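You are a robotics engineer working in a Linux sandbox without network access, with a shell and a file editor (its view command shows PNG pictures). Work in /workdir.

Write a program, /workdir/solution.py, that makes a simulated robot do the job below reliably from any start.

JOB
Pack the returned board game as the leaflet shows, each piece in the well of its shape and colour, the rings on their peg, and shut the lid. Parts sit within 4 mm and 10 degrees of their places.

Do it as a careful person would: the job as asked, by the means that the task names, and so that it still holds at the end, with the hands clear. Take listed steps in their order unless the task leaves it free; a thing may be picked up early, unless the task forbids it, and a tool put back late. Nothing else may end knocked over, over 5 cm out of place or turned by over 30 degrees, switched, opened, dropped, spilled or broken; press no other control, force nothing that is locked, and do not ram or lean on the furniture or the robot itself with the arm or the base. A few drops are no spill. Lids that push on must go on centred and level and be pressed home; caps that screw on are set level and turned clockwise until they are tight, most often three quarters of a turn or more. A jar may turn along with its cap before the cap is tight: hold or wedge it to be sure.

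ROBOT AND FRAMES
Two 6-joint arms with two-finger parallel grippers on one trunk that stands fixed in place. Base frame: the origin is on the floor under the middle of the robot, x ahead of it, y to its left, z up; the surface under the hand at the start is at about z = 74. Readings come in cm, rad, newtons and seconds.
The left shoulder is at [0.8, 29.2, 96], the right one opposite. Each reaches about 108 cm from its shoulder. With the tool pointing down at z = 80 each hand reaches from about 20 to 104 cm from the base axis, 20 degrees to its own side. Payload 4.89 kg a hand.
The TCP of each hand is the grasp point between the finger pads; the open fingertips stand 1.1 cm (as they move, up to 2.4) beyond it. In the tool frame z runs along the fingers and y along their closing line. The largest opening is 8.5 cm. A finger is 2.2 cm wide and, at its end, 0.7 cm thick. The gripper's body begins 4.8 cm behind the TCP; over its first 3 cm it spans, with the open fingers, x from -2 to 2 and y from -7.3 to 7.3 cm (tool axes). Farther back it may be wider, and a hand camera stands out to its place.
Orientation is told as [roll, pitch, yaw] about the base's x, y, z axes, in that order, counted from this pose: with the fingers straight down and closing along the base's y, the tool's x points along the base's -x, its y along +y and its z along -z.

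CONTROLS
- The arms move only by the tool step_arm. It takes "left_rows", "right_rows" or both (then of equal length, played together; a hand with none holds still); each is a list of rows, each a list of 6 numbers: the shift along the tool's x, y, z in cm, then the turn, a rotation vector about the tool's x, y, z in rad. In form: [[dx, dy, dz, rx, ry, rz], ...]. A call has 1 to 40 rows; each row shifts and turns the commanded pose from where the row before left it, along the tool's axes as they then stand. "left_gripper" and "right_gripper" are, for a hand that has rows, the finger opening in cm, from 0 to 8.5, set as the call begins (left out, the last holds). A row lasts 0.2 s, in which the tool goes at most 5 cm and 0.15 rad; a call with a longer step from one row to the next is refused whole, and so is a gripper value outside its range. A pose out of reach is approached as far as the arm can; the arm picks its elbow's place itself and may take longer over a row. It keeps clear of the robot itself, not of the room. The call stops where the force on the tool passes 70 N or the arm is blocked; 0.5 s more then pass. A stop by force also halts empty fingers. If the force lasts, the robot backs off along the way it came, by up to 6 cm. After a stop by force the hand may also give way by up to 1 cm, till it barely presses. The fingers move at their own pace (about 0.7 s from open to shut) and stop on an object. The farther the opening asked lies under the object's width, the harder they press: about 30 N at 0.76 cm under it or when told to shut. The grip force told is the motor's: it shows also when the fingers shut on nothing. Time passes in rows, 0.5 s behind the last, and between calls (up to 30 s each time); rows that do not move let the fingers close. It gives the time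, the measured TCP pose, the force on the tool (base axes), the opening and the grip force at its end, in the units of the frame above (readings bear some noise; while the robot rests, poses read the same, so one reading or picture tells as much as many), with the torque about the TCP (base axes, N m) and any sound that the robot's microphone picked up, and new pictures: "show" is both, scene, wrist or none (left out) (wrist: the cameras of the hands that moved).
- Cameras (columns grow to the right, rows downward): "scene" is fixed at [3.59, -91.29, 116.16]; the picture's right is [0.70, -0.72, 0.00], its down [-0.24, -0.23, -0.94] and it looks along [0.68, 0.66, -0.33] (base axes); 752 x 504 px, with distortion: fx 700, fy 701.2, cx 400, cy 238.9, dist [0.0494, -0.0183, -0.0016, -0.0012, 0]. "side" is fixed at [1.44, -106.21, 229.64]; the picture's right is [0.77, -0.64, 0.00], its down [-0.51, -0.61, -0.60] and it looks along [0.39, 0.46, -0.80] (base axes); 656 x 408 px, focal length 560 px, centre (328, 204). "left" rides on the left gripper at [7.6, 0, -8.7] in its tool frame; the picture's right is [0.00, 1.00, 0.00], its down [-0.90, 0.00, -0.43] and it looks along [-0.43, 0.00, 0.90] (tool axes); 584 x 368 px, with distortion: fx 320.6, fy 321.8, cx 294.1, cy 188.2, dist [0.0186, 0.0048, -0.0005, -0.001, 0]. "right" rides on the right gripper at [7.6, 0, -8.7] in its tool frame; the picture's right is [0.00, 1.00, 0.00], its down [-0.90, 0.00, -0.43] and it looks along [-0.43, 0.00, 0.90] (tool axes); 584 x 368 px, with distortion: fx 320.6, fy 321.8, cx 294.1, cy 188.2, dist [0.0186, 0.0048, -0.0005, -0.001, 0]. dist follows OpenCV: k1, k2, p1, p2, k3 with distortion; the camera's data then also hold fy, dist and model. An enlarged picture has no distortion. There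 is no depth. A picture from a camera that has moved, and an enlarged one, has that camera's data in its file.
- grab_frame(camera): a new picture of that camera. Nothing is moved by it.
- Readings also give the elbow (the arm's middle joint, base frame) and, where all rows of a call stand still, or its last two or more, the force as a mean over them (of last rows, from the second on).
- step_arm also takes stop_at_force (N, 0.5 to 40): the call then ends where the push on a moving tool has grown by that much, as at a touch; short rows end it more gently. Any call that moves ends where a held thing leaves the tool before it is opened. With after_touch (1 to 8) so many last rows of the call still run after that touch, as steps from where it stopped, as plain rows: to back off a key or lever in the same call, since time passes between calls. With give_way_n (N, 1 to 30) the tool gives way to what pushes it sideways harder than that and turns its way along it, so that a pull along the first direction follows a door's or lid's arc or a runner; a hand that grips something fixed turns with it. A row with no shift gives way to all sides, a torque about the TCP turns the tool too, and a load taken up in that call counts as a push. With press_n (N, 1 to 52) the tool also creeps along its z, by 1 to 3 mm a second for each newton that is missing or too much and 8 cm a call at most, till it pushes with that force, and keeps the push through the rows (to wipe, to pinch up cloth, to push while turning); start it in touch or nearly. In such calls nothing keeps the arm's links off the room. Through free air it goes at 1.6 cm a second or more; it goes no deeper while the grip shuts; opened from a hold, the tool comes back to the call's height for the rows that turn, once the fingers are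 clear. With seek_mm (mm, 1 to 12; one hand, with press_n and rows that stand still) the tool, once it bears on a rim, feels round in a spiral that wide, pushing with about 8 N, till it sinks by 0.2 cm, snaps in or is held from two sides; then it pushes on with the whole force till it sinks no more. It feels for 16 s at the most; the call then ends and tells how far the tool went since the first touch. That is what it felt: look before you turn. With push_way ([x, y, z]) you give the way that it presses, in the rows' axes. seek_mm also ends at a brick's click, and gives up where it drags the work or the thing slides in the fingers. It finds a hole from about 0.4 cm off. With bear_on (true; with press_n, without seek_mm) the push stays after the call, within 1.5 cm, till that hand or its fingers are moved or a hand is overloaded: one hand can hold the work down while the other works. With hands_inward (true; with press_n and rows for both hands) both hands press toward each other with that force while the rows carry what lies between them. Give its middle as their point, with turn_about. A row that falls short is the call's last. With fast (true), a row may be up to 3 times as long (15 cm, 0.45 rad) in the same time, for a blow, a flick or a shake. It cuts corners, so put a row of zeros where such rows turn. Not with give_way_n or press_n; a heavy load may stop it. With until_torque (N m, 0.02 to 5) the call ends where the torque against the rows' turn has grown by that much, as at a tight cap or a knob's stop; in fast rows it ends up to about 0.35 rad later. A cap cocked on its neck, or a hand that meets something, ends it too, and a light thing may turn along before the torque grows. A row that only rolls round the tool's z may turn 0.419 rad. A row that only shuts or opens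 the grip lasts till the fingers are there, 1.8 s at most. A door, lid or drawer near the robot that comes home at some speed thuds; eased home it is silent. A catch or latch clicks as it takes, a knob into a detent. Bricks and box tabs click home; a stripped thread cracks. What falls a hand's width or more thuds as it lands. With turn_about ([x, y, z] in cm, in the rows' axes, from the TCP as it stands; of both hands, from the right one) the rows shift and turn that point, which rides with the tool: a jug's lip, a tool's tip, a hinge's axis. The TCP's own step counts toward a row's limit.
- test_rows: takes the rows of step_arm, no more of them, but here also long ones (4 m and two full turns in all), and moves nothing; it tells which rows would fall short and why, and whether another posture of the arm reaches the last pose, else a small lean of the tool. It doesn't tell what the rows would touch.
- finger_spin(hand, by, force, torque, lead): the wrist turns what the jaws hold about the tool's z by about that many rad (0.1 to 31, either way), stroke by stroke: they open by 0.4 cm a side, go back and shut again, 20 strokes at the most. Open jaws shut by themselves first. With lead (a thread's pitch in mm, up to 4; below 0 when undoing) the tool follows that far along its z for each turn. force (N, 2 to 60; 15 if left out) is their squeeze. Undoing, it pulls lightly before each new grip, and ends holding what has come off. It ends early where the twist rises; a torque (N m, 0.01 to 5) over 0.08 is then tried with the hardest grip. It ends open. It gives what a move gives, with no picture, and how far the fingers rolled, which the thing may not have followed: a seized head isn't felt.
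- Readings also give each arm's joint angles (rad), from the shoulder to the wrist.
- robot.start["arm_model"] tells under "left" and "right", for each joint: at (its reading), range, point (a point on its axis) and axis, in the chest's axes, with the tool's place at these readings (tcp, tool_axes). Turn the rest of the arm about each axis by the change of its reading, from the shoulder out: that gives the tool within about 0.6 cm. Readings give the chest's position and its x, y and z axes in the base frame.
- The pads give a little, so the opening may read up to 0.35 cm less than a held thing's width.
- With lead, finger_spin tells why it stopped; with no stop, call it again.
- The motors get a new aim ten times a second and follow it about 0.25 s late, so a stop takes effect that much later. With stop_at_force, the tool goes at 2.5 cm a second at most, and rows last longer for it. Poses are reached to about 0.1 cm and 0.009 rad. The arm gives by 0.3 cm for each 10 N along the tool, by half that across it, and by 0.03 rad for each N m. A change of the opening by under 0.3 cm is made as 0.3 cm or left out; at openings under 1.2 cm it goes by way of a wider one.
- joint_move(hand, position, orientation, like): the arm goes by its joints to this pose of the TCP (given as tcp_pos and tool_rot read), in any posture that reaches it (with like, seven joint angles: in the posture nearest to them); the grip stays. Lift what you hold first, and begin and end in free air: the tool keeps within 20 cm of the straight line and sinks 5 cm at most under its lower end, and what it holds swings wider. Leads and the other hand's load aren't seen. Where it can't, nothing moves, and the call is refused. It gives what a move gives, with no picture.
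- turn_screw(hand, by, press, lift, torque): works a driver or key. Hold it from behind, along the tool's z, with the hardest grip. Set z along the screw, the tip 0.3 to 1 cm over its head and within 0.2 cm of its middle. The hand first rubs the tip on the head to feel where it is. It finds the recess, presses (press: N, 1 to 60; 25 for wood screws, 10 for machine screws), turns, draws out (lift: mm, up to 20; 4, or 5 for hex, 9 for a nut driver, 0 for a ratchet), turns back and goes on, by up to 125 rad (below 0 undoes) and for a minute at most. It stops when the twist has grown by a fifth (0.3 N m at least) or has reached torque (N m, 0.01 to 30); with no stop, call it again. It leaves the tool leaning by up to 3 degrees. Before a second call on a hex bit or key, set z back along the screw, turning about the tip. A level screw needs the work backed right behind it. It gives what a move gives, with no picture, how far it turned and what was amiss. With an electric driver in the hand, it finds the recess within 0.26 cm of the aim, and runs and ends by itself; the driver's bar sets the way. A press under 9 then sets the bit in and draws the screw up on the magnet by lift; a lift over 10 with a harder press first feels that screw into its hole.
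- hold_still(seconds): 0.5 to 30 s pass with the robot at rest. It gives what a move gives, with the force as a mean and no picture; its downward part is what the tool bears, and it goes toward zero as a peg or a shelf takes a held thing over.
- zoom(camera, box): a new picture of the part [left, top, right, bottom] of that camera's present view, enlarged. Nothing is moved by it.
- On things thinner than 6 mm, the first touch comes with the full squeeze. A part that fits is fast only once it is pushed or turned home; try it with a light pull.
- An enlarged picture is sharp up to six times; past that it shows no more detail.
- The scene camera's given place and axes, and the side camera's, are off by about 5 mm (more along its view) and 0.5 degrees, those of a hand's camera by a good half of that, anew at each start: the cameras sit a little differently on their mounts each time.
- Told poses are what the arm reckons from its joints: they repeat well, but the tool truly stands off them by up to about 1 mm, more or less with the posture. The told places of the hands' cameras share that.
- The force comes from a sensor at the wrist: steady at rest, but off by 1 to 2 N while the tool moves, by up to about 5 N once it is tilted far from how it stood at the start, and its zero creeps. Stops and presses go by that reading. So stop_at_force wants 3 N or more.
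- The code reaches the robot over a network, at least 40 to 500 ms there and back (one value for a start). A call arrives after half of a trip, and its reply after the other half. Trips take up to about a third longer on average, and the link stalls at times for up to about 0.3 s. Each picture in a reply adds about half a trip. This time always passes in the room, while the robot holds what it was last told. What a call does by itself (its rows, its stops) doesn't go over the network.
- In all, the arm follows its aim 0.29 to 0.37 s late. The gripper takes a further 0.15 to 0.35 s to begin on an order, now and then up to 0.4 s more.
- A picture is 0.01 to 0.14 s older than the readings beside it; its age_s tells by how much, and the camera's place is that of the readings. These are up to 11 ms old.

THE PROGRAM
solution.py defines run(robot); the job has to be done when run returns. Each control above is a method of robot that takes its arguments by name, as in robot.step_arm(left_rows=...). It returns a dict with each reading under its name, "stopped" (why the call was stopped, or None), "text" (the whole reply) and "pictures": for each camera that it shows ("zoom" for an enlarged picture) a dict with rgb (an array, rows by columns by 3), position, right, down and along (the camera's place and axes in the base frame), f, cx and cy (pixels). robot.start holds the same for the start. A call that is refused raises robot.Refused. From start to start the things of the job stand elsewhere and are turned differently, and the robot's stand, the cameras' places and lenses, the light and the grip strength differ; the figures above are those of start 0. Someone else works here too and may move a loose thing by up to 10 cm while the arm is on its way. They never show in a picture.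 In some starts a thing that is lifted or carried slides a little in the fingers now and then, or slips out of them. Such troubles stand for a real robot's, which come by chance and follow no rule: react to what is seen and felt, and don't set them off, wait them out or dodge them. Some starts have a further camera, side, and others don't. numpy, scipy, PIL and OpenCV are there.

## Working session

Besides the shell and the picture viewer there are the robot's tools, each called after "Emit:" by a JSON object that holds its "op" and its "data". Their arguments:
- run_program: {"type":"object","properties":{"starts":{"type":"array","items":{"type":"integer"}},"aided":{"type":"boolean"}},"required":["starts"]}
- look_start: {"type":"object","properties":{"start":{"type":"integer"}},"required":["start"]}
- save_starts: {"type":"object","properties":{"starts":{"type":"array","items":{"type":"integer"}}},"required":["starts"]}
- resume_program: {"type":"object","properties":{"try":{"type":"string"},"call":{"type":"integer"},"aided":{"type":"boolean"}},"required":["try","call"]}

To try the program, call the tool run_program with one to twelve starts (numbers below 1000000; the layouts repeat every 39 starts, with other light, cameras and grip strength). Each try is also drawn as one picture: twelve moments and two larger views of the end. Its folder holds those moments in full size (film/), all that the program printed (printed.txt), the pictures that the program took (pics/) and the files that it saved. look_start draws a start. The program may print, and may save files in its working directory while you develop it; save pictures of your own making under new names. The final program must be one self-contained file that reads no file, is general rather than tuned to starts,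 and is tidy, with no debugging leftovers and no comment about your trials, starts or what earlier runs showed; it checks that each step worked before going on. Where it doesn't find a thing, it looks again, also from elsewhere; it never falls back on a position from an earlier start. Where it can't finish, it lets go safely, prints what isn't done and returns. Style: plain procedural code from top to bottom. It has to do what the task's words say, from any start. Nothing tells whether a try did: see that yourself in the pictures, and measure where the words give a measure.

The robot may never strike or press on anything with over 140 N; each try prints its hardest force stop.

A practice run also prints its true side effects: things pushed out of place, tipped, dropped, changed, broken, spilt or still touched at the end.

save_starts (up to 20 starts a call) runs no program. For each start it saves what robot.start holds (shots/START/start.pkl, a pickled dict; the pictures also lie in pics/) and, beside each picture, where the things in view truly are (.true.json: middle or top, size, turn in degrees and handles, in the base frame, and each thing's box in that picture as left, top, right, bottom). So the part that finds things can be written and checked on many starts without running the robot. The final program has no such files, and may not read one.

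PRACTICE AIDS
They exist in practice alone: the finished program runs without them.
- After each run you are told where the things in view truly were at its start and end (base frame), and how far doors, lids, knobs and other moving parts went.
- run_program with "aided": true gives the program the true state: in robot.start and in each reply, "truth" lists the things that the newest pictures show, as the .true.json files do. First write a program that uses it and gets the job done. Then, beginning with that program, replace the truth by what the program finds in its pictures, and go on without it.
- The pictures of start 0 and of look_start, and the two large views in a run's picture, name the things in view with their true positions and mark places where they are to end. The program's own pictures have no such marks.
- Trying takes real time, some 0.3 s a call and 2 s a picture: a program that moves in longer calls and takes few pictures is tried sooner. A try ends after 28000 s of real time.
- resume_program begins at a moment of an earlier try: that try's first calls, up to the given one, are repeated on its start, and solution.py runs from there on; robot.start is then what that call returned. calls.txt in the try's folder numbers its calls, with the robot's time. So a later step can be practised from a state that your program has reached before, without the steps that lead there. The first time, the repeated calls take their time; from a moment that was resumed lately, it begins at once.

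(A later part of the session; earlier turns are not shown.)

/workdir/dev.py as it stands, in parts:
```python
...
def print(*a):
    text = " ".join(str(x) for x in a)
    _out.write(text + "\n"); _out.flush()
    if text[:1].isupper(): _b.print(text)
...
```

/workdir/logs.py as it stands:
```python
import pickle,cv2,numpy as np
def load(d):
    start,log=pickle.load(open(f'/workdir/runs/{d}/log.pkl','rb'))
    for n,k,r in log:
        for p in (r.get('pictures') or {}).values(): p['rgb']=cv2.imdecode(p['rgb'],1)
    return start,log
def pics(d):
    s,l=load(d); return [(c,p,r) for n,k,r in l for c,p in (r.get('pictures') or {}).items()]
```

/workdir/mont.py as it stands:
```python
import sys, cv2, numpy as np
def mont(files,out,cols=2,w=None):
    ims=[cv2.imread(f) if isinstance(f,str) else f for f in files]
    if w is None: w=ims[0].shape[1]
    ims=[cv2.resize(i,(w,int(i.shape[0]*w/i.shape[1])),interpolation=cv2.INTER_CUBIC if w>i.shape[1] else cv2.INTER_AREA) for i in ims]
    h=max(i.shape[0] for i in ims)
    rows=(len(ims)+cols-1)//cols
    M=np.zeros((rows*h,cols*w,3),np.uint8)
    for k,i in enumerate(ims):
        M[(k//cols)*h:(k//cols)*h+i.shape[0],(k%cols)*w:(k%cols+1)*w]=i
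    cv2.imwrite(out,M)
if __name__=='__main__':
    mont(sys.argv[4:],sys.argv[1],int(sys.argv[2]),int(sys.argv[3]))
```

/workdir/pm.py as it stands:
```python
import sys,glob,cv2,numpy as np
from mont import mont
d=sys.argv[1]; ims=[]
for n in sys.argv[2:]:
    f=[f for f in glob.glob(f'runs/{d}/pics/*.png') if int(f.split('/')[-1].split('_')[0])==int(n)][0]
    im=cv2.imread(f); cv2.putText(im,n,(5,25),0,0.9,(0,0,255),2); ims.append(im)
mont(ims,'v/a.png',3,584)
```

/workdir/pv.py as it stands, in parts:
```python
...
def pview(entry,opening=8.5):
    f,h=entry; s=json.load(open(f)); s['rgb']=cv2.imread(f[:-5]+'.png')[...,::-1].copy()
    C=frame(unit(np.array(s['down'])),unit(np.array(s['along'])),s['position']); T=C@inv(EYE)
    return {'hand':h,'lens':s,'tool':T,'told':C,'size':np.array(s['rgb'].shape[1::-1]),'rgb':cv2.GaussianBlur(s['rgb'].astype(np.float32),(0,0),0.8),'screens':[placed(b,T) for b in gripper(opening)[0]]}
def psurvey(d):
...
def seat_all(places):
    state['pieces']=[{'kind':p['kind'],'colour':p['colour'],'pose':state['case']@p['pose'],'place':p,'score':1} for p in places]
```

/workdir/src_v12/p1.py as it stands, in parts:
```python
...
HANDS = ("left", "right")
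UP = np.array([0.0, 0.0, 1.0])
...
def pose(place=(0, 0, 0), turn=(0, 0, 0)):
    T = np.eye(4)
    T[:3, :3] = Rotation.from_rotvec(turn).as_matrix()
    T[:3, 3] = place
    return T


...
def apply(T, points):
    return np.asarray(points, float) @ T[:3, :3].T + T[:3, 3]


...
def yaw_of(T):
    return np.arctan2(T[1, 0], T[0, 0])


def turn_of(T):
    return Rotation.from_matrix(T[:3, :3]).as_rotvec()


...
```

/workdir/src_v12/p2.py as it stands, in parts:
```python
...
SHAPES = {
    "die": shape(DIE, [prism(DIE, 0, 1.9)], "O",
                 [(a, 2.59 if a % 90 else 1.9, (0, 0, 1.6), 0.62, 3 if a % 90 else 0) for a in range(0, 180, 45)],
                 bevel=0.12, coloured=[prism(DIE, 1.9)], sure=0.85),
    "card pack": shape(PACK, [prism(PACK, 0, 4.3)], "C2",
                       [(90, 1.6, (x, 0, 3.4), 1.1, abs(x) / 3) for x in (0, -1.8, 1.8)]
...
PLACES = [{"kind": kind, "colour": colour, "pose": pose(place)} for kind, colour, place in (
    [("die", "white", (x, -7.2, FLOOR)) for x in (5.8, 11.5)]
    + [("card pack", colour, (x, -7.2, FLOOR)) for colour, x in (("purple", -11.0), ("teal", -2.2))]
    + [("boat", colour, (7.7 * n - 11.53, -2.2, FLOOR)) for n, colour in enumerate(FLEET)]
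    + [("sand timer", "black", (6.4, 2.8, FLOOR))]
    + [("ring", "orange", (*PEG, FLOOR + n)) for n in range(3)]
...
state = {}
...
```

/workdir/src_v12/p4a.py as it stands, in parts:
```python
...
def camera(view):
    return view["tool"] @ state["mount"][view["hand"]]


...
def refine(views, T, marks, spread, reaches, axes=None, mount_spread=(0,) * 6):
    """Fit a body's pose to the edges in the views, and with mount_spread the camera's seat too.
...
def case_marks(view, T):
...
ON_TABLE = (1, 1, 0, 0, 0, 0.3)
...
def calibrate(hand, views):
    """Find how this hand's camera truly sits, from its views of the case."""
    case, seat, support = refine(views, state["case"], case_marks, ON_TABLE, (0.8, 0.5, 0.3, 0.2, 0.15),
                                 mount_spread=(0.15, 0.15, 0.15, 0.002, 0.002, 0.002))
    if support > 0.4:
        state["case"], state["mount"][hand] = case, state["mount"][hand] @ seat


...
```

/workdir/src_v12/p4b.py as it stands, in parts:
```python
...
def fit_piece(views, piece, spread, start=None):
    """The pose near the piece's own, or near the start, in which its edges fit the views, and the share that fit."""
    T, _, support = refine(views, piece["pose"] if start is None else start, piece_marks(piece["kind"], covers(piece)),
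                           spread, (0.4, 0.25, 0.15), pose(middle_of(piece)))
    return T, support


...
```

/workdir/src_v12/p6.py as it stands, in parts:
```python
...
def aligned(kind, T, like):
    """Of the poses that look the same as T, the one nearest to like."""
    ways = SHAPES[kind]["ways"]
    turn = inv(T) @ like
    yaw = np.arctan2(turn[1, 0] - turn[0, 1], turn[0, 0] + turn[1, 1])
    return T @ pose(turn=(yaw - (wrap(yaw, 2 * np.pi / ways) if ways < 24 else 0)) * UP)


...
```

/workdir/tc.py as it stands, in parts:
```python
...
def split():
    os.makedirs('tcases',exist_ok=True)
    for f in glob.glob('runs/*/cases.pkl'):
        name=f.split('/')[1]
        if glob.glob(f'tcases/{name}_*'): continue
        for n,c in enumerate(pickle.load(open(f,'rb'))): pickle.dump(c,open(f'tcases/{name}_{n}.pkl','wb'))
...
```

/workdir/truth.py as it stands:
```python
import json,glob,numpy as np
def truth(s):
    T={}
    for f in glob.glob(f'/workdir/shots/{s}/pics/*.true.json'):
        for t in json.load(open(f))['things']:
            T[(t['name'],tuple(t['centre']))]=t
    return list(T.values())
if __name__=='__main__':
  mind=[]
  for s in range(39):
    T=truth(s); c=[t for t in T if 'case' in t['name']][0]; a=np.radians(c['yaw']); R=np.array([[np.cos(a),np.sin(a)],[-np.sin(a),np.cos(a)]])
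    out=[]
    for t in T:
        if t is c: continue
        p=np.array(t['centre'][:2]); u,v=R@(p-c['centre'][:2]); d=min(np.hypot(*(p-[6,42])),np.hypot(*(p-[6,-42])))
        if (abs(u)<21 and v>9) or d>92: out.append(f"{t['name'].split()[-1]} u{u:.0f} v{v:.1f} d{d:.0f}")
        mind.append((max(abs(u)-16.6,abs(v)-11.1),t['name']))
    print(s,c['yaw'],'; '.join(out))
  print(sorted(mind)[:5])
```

View /workdir/v/a.png

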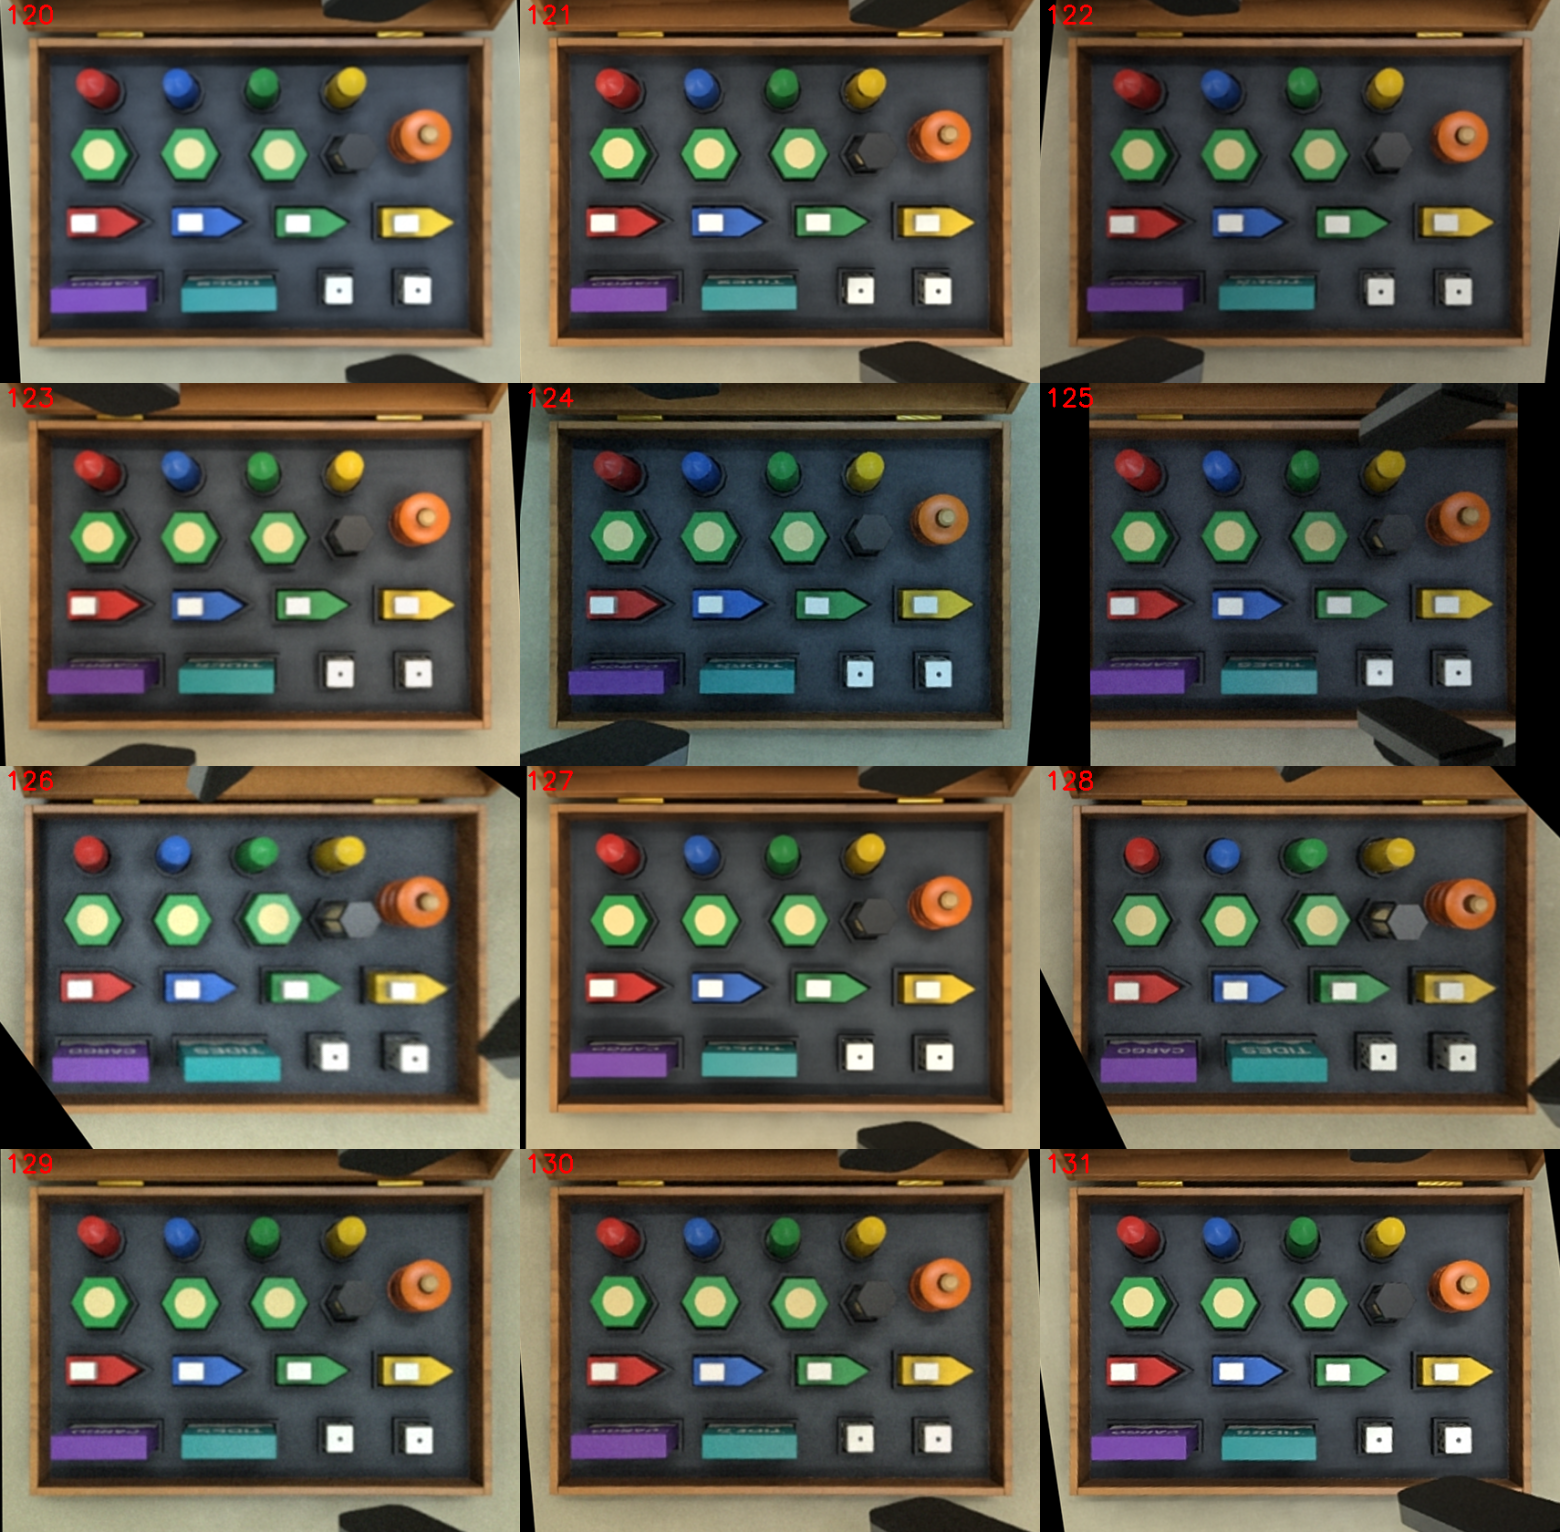

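View /workdir/v/b.png

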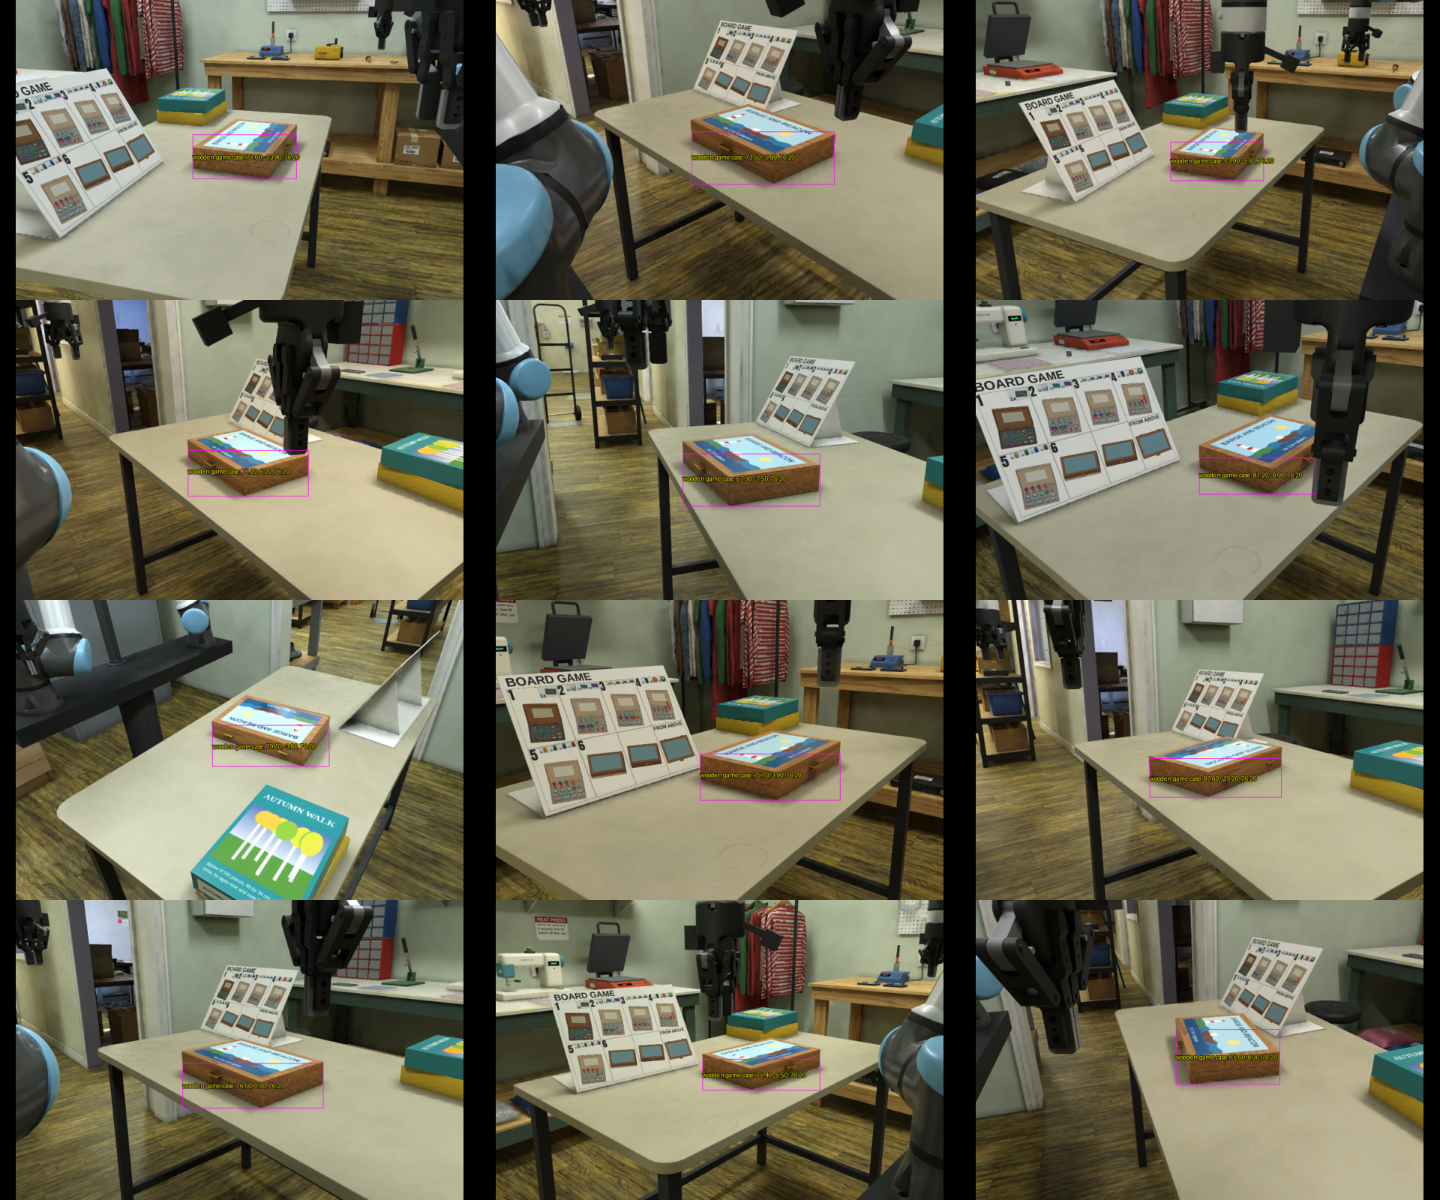

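```bash
cd /workdir && ls runs/041_start130 runs/041_start130/film | head -40; cat pv.py; cat off.py | head -30; cat runs/041_start124/printed.txt; head -c 600 runs/041_start124/calls.txt
```

```text
runs/041_start130:
calls.txt
film
film.png
pics
printed.txt
solution.py

runs/041_start130/film:
00_0s.png
01_42s.png
02_74s.png
03_118s.png
04_180s.png
05_250s.png
06_312s.png
07_440s.png
08_614s.png
09_799s.png
10_886s.png
11_1032s.png
# views of a final-build run, from its pics folder
exec(open('/workdir/off.py').read())
import json,os
def shots(d):
    out={}
    for f in glob.glob(f'/workdir/runs/{d}/pics/*.json'):
        n,h=os.path.basename(f)[:-5].split('_')
        if h in HANDS and int(n): out[int(n)]=(f,h)
    return dict(sorted(out.items()))
def pview(entry,opening=8.5):
    f,h=entry; s=json.load(open(f)); s['rgb']=cv2.imread(f[:-5]+'.png')[...,::-1].copy()
    C=frame(unit(np.array(s['down'])),unit(np.array(s['along'])),s['position']); T=C@inv(EYE)
    return {'hand':h,'lens':s,'tool':T,'told':C,'size':np.array(s['rgb'].shape[1::-1]),'rgb':cv2.GaussianBlur(s['rgb'].astype(np.float32),(0,0),0.8),'screens':[placed(b,T) for b in gripper(opening)[0]]}
def psurvey(d):
    S=shots(d); state.clear(); state.update(pieces=[],scenery=[],tint={},lid=np.radians(115),tries=0,dice=np.random.default_rng(0),mount={h:EYE.copy() for h in HANDS})
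    state.update({'lid holders':{},'last seen':{},'case lost':False})
    V=[pview(e) for e in list(S.values())[:14]]; views=V[:8]
    for h in HANDS: state['tint'][h]=table_tint([v for v in views if v['hand']==h])
    find_case(views)
    for h in HANDS: calibrate(h,[v for v in views if v['hand']==h])
    state['lid']=state['open']=measure_lid(views,np.radians(np.arange(90,131,8)))[0]
    state['scenery'],state['top']=find_scenery(views),find_top(views)
    for h in HANDS: calibrate(h,[v for v in V if v['hand']==h])
    return S
def seat_all(places):
    state['pieces']=[{'kind':p['kind'],'colour':p['colour'],'pose':state['case']@p['pose'],'place':p,'score':1} for p in places]
import sys,glob,time
from logs import *
from mont import mont
from truth import truth
for f in sorted(glob.glob('/workdir/src/p*.py')): exec(compile(open(f).read(),f,'exec'))
_view_of=view_of
def view_of(shot,hand):
    v=_view_of(shot,hand); v['told']=frame(unit(np.array(shot['down'])),unit(np.array(shot['along'])),shot['position']); return v
def camera(view):
    M=state['mount'][view['hand']]
    return view['tool']@M if norm(M[:3,3])>3 else view.get('told',view['tool']@EYE)@M
np.set_printoptions(precision=2,suppress=True,linewidth=200)
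KIND={'die':'die','pack':'card pack','boat':'boat','timer':'sand timer','ring':'ring','tile':'island'}
def true_pieces(s):
    out=[]
    for t in truth(s%39):
        w=t['name'].split(); T=pose([*t['centre'][:2],74],[0,0,np.radians(t['yaw'])])
        if w[-1]=='case': case=T; continue
        k=KIND[w[-1]]; out.append(dict(kind=k,colour={'ring':'orange','island':'green','sand timer':'black'}.get(k,w[0]),pose=T))
    return case,out
def survey_views(d):
    state.update(mount={h:np.eye(4) for h in HANDS},scenery=[],pieces=[]); state['lid holders']={}; V=[]
    for c,p,r in pics(d):
        state['reading']=r; V.append(view_of(p,c))
    state['tint']={h:table_tint([v for v in V if v['hand']==h]) for h in HANDS}
    return V
S12=[1, 2, 6, 7, 9, 11, 17, 23, 30, 33, 34, 38]
def draw_body(im,v,b,col=(255,0,255),k=1):
    h=cv2.convexHull(np.float32(project(v,b['corners']))); cv2.polylines(im,[np.int32(((h+.5)*k-.5)*16)],True,col,1,cv2.LINE_AA,4)
def draw_pts(im,v,Q,col=(0,0,255),k=1):
1 2.5 s step_arm
2 4.1 s step_arm
3 8.4 s step_arm
4 11.8 s step_arm
5 12.7 s step_arm
6 18.3 s step_arm
7 19.3 s step_arm
8 23.1 s step_arm
9 24.0 s step_arm
10 25.8 s step_arm
11 26.8 s step_arm
12 30.4 s step_arm
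13 36.5 s step_arm
14 37.5 s step_arm
15 43.1 s step_arm
16 44.0 s step_arm
17 47.8 s step_arm
18 48.8 s step_arm
19 50.6 s step_arm
20 51.5 s step_arm
21 55.1 s step_arm
22 70.8 s step_arm
23 71.7 s step_arm
24 80.5 s step_arm
25 86.5 s step_arm
26 87.4 s step_arm
27 96.2 s step_arm
28 104.4 s step_arm
29 105.3 s step_arm
30 115.1 s step_arm
31 118.0 s step_arm
32 124.6 s step_arm
```

```bash
cd /workdir && cat src/p8b.py
```

```text
# ---------------------------------------------------------------- making room

WALL_PINCHES = [(np.eye(3)[axis], 0.55, (x, y, 2.4), 0.6, 0) for axis, x, y in
                [(0, end * 16.33, y) for end in (-1, 1) for y in (-6, 0, 6)] + [(1, x, -10.83) for x in (-10, 0, 10)]]


def effort(place):
    """The cost of the easiest way to set a piece into this place in its turn; infinite if there is none."""
    before = itertools.takewhile(lambda earlier: earlier is not place, PLACES)
    seated = [{**earlier, "pose": state["case"] @ earlier["pose"]} for earlier in before]
    T = state["case"] @ place["pose"]
    holds, widths, costs = map(np.array, zip(*grasps(T, SHAPES[place["kind"]]["pinches"])))
    return min((costs + stroke_costs(hand, T @ holds, (widths + SNUG).round(1), UP * (CARRY - T[2, 3]),
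                                     supposing({"pieces": seated}, lambda: obstacles(hand)))).min() for hand in HANDS)


def draw_case(place):
    """Where no hand can reach this place, draw the case a little nearer by its wall, and turn it a little."""
    def efforts(T, places):
        return supposing({"case": T}, lambda: sum(min(effort(place), 30) for place in places))

    start = state["case"]
    if efforts(start, [place]) < 8:
        return False
    goals = [shifted(state["first case"] @ pose(turn=yaw * UP), (*shift, 0))
             for yaw in np.linspace(-0.38, 0.38, 5) for shift in polygon(12, 4.0)[4:9]]
    goals = [T for T in goals if efforts(T, [place]) < 8]
    if not goals:
        return False
    goal = min(goals, key=lambda T: efforts(T, [place for place in PLACES if not filled(place)]))
    way = [shifted(start @ pose(turn=share * turn_of(inv(start) @ goal)), share * (goal - start)[:3, 3])
           for share in (1 - np.cos(np.linspace(0, np.pi, 30))) / 2]
    swept = solid(np.vstack([apply(T, prism(rectangle(33.2, 27) + [0, 2.4], -9, 9)) for T in way[::7]]))
    print("   draw", (goal - start)[:2, 3].round(1), turn_of(inv(start) @ goal).round(2))  # DEV
    for piece in loose():
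        if outside(swept, body_of(piece)["corners"]).min() < 1.5:
            barred = state["unseen"] | (outside(swept, state["cells"]) < 7)
            plan = supposing({"unseen": barred}, lambda: relay(piece, picks(piece), None))
            if plan and take(piece, plan):
                deliver(plan, places_for(piece)[0])
    holds, _, costs = map(np.array, zip(*grasps(start, WALL_PINCHES)))
    costs = {hand: costs + sum(stroke_costs(hand, T @ holds, np.full(len(holds), 2.2), 6 * UP,
                                            supposing({"case": T}, lambda: obstacles(hand)))
                               for T in (start, goal)) for hand in HANDS}
    hand = min(HANDS, key=lambda hand: costs[hand].min())
    hold = holds[costs[hand].argmin()]
    print("   hold", hand, hold[:3, 3].round(1), round(costs[hand].min(), 1))  # DEV
    if costs[hand].min() == np.inf or not go(hand, shifted(start @ hold, 6 * UP), 2.2):
        return False
    if feel(hand, start @ hold, 0.4):
        set_fingers(hand, 0)
        play_rows(hand, [T @ hold for T in way], stop_at_force=20)
        move_case(min(way, key=lambda T: apart(T @ hold, tool(hand))[0]))
        set_fingers(hand, 2.2)
    glide(hand, shifted(tool(hand), 6 * UP), 2)
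    seek_case()
    return True


def dig_out(place):
    """Bring a piece that no sound grip suits to a free spot on the table by a slight one."""
    for piece in loose(place):
        plan = relay(piece, picks(piece, slight_grasps(piece)), None)
        if plan:
            print("   dig", round(plan["width"], 2), round(plan["goal"][2, 2], 1))  # DEV
            if take(piece, plan):
                deliver(plan, places_for(piece)[0])
            return True
    return False


def in_the_way(piece, pick):
    """The other pieces that bar this pick, the highest first."""
    tools = np.array([shifted(piece["pose"], share * pick["lift"]) @ pick["grasp"] for share in (0, 0.1, 0.33, 0.66)])
    return sorted((known for known in state["pieces"] if 0 < norm(middle_of(known) - middle_of(piece)) < 14
                   and clearance(pick["hand"], tools, pick["opening"], [body_of(known)]).min() < 0.1),
                  key=lambda known: -middle_of(known)[2])


def set_aside(place):
    """Put the neighbours on the table that keep the fingers from a piece for this place, and dig it out."""
    for piece in loose(place):
        options = supposing({"pieces": [piece]}, lambda: picks(piece, slight_grasps(piece)))
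        options = [(pick["cost"], in_the_way(piece, pick)) for pick in sorted(options, key=lambda p: p["cost"])[:200]]
        _, neighbours = min((pair for pair in options if pair[1]), default=(0, []),
                            key=lambda pair: pair[0] + 3 * len(pair[1]))
        print("   aside", len(options), [(known["colour"], known["kind"]) for known in neighbours])  # DEV
        for neighbour in neighbours:
            plan = relay(neighbour, picks(neighbour), None)
            if plan and take(neighbour, plan):
                deliver(plan, places_for(neighbour)[0])
        if neighbours:
            examine_again(piece)
            dig_out(place)
            return True
    return False


def shoves(piece):
    """Short level moves after which the piece could be gripped, the most promising first."""
    inside = over_case(middle_of(piece))
    found, slight = [], slight_grasps(piece) if inside else ()
    for way in prism(polygon(12, 1), 0) @ state["case"][:3, :3].T:
        moves = np.arange(0.5, 3.1 if inside else 6.1, 0.5)[:, None] * way
        moves = moves[obstructed(piece, moves).cumsum() == 0]
        if len(moves) > 1 and outside(state["top"], middle_of(piece) + moves[-1]) < -3:
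            moved = {**piece, "pose": shifted(piece["pose"], moves[-1])}
            pieces = [moved] + [known for known in loose() if known is not piece]
            merit = sum(min(supposing({"pieces": pieces, "lid": lid}, lambda: len(picks(moved, slight))), 100) ** 0.3
                        for lid in ([state["lid"]] if inside else [state["lid"], AJAR]))
            if merit or inside:
                found.append((merit + state["dice"].random(), moves[-1]))
    return [move for _, move in sorted(found, key=lambda entry: -entry[0])]


def touches(piece, move):
    """The best way to make this move with the shut fingertips: its cost, hand and tool pose, and if from on top."""
    skin, T = SHAPES[piece["kind"]]["skin"], piece["pose"]
    points, normals = apply(T, skin[:, :3]), skin[:, 3:] @ T[:3, :3].T
    aside, height = abs((points - middle_of(piece)) @ np.cross(unit(move), UP)), points[:, 2] - foot(piece, T)
    on_top, behind = normals[:, 2] > 0.85, (normals @ unit(move) < -0.6) & (normals[:, 2] > -0.1)
    chosen = state["dice"].permutation(np.flatnonzero((on_top | behind) & (aside < 1.3) & (height < 3)))[:30]
    leans = np.vstack([[0, 0], polygon(8, 0.45), polygon(16, 0.85)])
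    turned = tools_at([[0, 0, 0, *lean, yaw] for lean in leans for yaw in np.arange(12) * np.pi / 6])
    ends = prism(rectangle(2.2, 1.4), tip(0)) @ turned[:, :3, :3].transpose(0, 2, 1)
    tools = np.tile(turned, (len(chosen), 1, 1, 1))
    for n, poses in zip(chosen, tools):
        shares = np.exp(-8 * ends @ normals[n])[..., None]
        poses[:, :3, 3] = points[n] + 0.25 * normals[n] - (shares * ends).sum(1) / shares.sum(1)
    tools, chosen, best = tools.reshape(-1, 4, 4), np.repeat(chosen, len(turned)), (np.inf, None, None, None)
    for hand in free_hands() if len(chosen) else ():
        costs = (3 * on_top + 2 * aside + 0.6 * height)[chosen] + 3 * (1 + tools[:, 2, 2])
        for share in (0, 0.5, 1):
            live = costs < np.inf
            costs[live] += stroke_costs(hand, pose(share * move) @ tools[live], np.zeros(live.sum()), 6 * UP,
                                        obstacles(hand, piece if share else None)) / 2
        n = costs.argmin()
        best = min(best, (costs[n], hand, tools[n], on_top[chosen[n]]), key=lambda entry: entry[0])
    return best


def nudge(place):
    """Push or draw a piece that can't be gripped where it lies to a spot where it can."""
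    for piece in loose(place):
        for move in shoves(piece)[:5]:
            _, hand, T, on_top = touches(piece, move)
            if hand and go(hand, shifted(T, 6 * UP), 0):
                free = feel(hand, shifted(T, 1.5 * UP), 0.5) and feel(hand, shifted(T, -0.9 * on_top * UP), 0.15, 4)
                T = tool(hand)
                push = {"stop_at_force": 6} if free else {"press_n": 4, "push_way": (-T[2, :3]).tolist()}
                play_rows(hand, [shifted(T, share * move) for share in np.linspace(0.07, 1.05, 15)], **push)
                print("   nudge", hand, on_top, free, (move @ state["case"][:3, :3]).round(1), ((tool(hand) - T)[:3, 3] @ state["case"][:3, :3]).round(1), str(state["reading"]["stopped"])[:40])  # DEV
                glide(hand, shifted(tool(hand), 6 * UP), 2)
                examine_again(piece)
                return True
    return False
```

```bash
cd /workdir && export OMP_NUM_THREADS=1 && cat > m2.py <<'EOF'
exec(open('pv.py').read())
import io,contextlib
d='041_start124'
with contextlib.redirect_stdout(io.StringIO()):
    S=psurvey(d)
print(state['case'][:2,3],np.degrees(yaw_of(state['case'])))
calls={int(l.split()[0]):l.split()[1] for l in open(f'runs/{d}/calls.txt')}
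A=state['case']; B=pose((67.9,-7.5,A[2,3]),np.radians(-85)*UP)
for n,e in S.items():
    v=pview(e); out=[]
    for T in (A,B):
        if len(case_marks(v,T))<45: out.append(None); continue
        F,_,s=refine([v],T,case_marks,(0.3,0.3,0,0,0,0.01),(0.5,0.3,0.2,0.12)); out.append(round(float(s),2))
    if out[0] is not None: print(n,e[1],out,end=' | ')
EOF
python3 m2.py; ls runs/041_start124/pics | head -8; ls runs/041_start124/film
```

```text
[73.08 -5.14] -88.79536562532289
6 left [1.0, 0.13] | 9 left [1.0, 0.21] | 11 left [1.0, 0.22] | 14 left [1.0, 0.15] | 19 right [0.99, 0.14] | 22 right [0.97, 0.18] | 24 right [0.98, 0.2] | 27 right [0.99, 0.19] | 32 left [1.0, 0.13] | 37 left [0.99, 0.1] | 42 left [1.0, 0.14] | 48 right [0.99, 0.12] | 50 right [0.99, 0.09] | 54 right [0.99, 0.11] | 58 left [0.89, 0.15] | 66 left [0.13, None] | 72 left [0.13, None] | 75 left [0.15, 0.77] | 78 left [0.12, None] | 86 left [0.16, 0.99] | 90 right [0.12, 0.98] | 94 left [0.11, 0.99] | 107 left [0.12, 0.83] | 110 left [0.13, 0.76] | 117 left [0.14, 0.83] | 120 left [0.11, None] | 130 left [0.16, 0.84] | 134 left [0.17, 0.73] | 140 left [0.15, 0.81] | 151 left [0.11, 0.6] | 155 left [0.11, 0.58] | 161 left [0.08, 0.66] | 174 right [0.19, 0.69] | 177 right [0.21, 0.66] | 183 right [0.17, 0.69] | 186 right [0.16, 0.51] | 194 right [0.09, 0.53] | 197 right [0.07, 0.46] | 204 right [0.08, 0.52] | 215 right [0.08, 0.59] | 218 right [0.1, 0.52] | 225 right [0.11, 0.63] | 236 right [0.12, 0.6] | 239 right [0.1, 0.51] | 245 right [0.14, 0.62] | 256 right [0.11, 0.47] | 259 right [0.08, 0.35] | 265 right [0.15, 0.47] | 276 right [0.12, 0.59] | 279 right [0.1, 0.54] | 285 right [0.12, 0.61] | 297 left [0.11, 0.52] | 301 left [0.14, 0.46] | 307 left [0.12, 0.54] | 310 right [0.13, 0.13] | 320 right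 [0.16, 0.47] | 323 right [0.16, 0.5] | 329 right [0.15, 0.47] | 332 right [0.17, 0.45] | 339 right [0.15, 0.49] | 342 right [0.16, 0.44] | 348 right [0.16, 0.47] | 351 right [0.15, 0.46] | 357 right [0.15, 0.51] | 360 right [0.13, 0.48] | 367 right [0.17, 0.46] | 376 right [0.13, 0.78] | 378 right [0.19, 0.67] | 381 right [0.16, 0.71] | 391 right [0.13, 0.59] | 394 right [0.14, 0.58] | 400 right [0.11, 0.61] | 406 left [0.05, 0.16] | 409 right [0.18, 0.09] | 448 left [0.16, 0.72] | 460 left [0.1, 0.55] | 463 left [0.11, 0.58] | 470 left [0.12, 0.56] | 472 left [0.11, None] | 480 left [0.12, 0.51] | 483 left [0.09, 0.46] | 489 left [0.1, 0.57] | 500 left [0.1, 0.43] | 503 left [0.11, 0.43] | 509 left [0.09, 0.49] | 519 left [0.11, 0.46] | 522 left [0.12, 0.43] | 529 left [0.1, 0.49] | 532 left [0.13, 0.93] | 540 left [0.11, 0.53] | 543 left [0.08, 0.52] | 549 left [0.09, 0.49] | 551 left [0.12, 0.38] | 559 left [0.12, 0.5] | 563 left [0.08, 0.43] | 569 left [0.13, 0.47] | 580 right [0.08, 0.54] | 583 right [0.09, 0.45] | 589 right [0.09, 0.51] | 592 right [0.12, 0.68] | 600 right [0.11, 0.51] | 603 right [0.12, 0.44] | 609 right [0.1, 0.48] | 611 right [0.17, 0.65] | 614 right [0.19, 0.54] | 616 right [0.19, 0.52] | 622 left [0.06, 0.08] | 000_left.json
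000_left.png
000_right.json
000_right.png
000_scene.json
000_scene.png
000_side.json
000_side.png
00_0s.png
01_43s.png
02_96s.png
03_169s.png
04_245s.png
05_354s.png
06_489s.png
07_677s.png
08_931s.png
09_1094s.png
10_1278s.png
11_1483s.png
```

```bash
cd /workdir && export OMP_NUM_THREADS=1 && grep -n "def calibrate" -A28 src/p4a.py && cat > m3.py <<'EOF'
exec(open('pv.py').read())
import io,contextlib
d=sys.argv[1]
with contextlib.redirect_stdout(io.StringIO()):
    S=psurvey(d); seat_all(PLACES)
print(state['case'][:3,3],np.degrees(yaw_of(state['case'])),{h:state['mount'][h][:3,3] for h in HANDS})
E=list(S.items())
for n,e in E[-8:]:
    v=pview(e); F,_,s=refine([v],state['case'],case_marks,ON_TABLE,(0.5,0.3,0.2,0.12))
    print(n,e[1],len(case_marks(v,F)),round(s,2),F[:2,3],round(np.degrees(yaw_of(F)),1),camera(v)[:3,3])
EOF
python3 m3.py 041_start126
```

```text
323:def calibrate(hand, views):
324-    """Find how this hand's camera truly sits, from its views of the case."""
325-    case, seat, support = refine(views, state["case"], case_marks, ON_TABLE, (0.8, 0.5, 0.3, 0.2, 0.15),
326-                                 mount_spread=(0.15, 0.15, 0.15, 0.002, 0.002, 0.002))
327-    if support > 0.4:
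328-        state["case"], state["mount"][hand] = case, state["mount"][hand] @ seat
329-
330-
331-def rest_poses(kind, fallen):
332-    """The ways in which a piece can lie on a level surface, round the origin."""
333-    form = SHAPES[kind]
334-    poses = []
335-    for roll in (0, *form["tumbles"]) if fallen else (0,):
336-        T, ways = pose(turn=(np.radians(roll), 0, 0)), 1 if roll % 180 else form["ways"]
337-        T = shifted(T, -apply(T, form["middle"]) * [1, 1, 0] - UP * apply(T, form["whole"]["corners"])[:, 2].min())
338-        poses += [pose(turn=yaw * UP) @ T for yaw in np.arange(0, 2 * np.pi / ways - 0.01, np.pi / 12)]
339-    return poses
340-
341-
342-def outline_of(view, corners):
343-    return cv2.convexHull(np.float32(project(view, corners)))
344-
345-
346-def painted(view, bodies):
347-    """A mask of the picture where these bodies show."""
348-    mask = np.zeros(view["rgb"].shape[:2], np.uint8)
349-    for body in bodies:
350-        if apply(inv(camera(view)), body["corners"])[:, 2].min() > 0.5:
351-            corners = np.int32(outline_of(view, body["corners"]).clip(-9999, 9999))
[79.12 -3.7  74.  ] -174.95671778524712 {'left': array([ 7.65,  0.07, -8.19]), 'right': array([ 7.61,  0.37, -8.83])}
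518 right 0 0.0 [79.12 -3.7 ] -175.0 [ 85.72 -54.88  88.78]
523 right 87 0.63 [79.04 -3.68] -175.1 [ 73.49 -14.65  95.15]
527 right 73 0.75 [79.03 -3.7 ] -175.1 [ 73.56 -14.61  91.32]
533 right 88 0.7 [79.   -3.72] -175.0 [ 73.45 -14.66  95.05]
535 right 124 0.99 [79.16 -3.73] -174.9 [ 76.08  -1.39 109.9 ]
538 right 129 0.99 [79.07 -3.68] -175.0 [ 88.7   -6.23 108.44]
540 right 108 0.9 [79.18 -3.68] -175.1 [ 65.66 -14.27 104.97]
546 right 147 0.12 [79.06 -3.44] -174.6 [56.19 -5.67 86.17]
```

```bash
cd /workdir && export OMP_NUM_THREADS=1 && cat > m3.py <<'EOF'
exec(open('pv.py').read())
import io,contextlib
d=sys.argv[1]
with contextlib.redirect_stdout(io.StringIO()):
    S=psurvey(d); seat_all(PLACES)
E=list(S.items()); print([(n,e[1]) for n,e in E[:16]])
V=[pview(e) for n,e in E[-4:-1]]; h=V[0]['hand']
for _ in range(3): calibrate(h,V+[pview(e) for n,e in E[:14] if e[1]==h])
seat_all(PLACES)
print(state['mount'][h][:3,3],state['case'][:2,3],refine(V,state['case'],case_marks,ON_TABLE,(0.5,0.3,0.2,0.12))[2])
for p in state['pieces']:
    F,s=fit_piece(V,p,(0.25,0.25,0.25,0.1,0.1,0.1)); mid=SHAPES[p['kind']]['middle']
    Er=inv(p['pose'])@aligned(p['kind'],F,p['pose'])
    print(p['colour'],p['kind'],(apply(Er,mid)-mid)*10,round(np.degrees(norm(turn_of(Er))),1),round(s,2))
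EOF
python3 m3.py 041_start126; sed -n 50,82p runs/041_start124/calls.txt | tr '\n' ';'; python3 pm.py 041_start124 54 58 66 72 75 86
```

```text
[(6, 'left'), (9, 'left'), (11, 'left'), (14, 'left'), (19, 'right'), (22, 'right'), (24, 'right'), (27, 'right'), (32, 'left'), (35, 'left'), (38, 'left'), (43, 'right'), (46, 'right'), (50, 'right'), (56, 'left'), (62, 'left')]
[ 7.61  0.29 -8.91] [79.12 -3.71] 0.9606402179142112
white die [0.24 0.19 0.7 ] 2.8 1.02
white die [ 0.98 -0.84  0.75] 2.1 1.04
purple card pack [-0.44 -0.4   0.65] 0.1 1.02
teal card pack [-0.41 -0.13  0.94] 1.0 0.97
red boat [0.52 0.72 0.57] 1.2 0.92
blue boat [-0.2   0.57  0.46] 1.8 0.89
green boat [ 0.29  0.04 -0.36] 1.0 0.82
yellow boat [-0.72 -0.5   0.5 ] 0.8 1.02
black sand timer [-0.14  0.54  0.56] 1.4 0.69
orange ring [-0.04  0.12 -1.27] 0.8 0.92
orange ring [-2.3  -1.18  0.16] 2.8 0.71
orange ring [-0.21  0.68  1.63] 1.1 0.91
green island [ 0.21 -0.2   0.66] 1.1 0.99
green island [-0.05 -0.26  0.4 ] 0.5 0.97
green island [-0.05  0.59  0.24] 0.7 0.98
red beacon [-1.41  0.78  1.3 ] 3.0 0.9
blue beacon [-0.77  0.81  0.54] 0.7 0.9
green beacon [-0.11 -0.3   0.49] 0.2 0.92
yellow beacon [-0.21  0.01  0.91] 1.5 0.94
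50 185.5 s step_arm;51 187.7 s step_arm;52 188.7 s step_arm;53 191.1 s step_arm;54 195.0 s step_arm;55 196.0 s step_arm;56 201.9 s step_arm;57 202.9 s step_arm;58 205.2 s step_arm;59 208.2 s step_arm;60 210.9 s step_arm;61 213.0 s step_arm;62 215.3 s step_arm;63 221.1 s step_arm;64 222.1 s step_arm;65 229.9 s step_arm;66 237.1 s step_arm;67 238.0 s step_arm;68 245.3 s step_arm;69 253.3 s step_arm;70 254.2 s step_arm;71 266.6 s step_arm;72 268.7 s step_arm;73 269.6 s step_arm;74 271.6 s step_arm;75 274.3 s step_arm;76 276.3 s step_arm;77 278.6 s step_arm;78 279.5 s step_arm;79 281.9 s step_arm;80 287.1 s step_arm;81 288.1 s step_arm;82 289.6 s step_arm;
```

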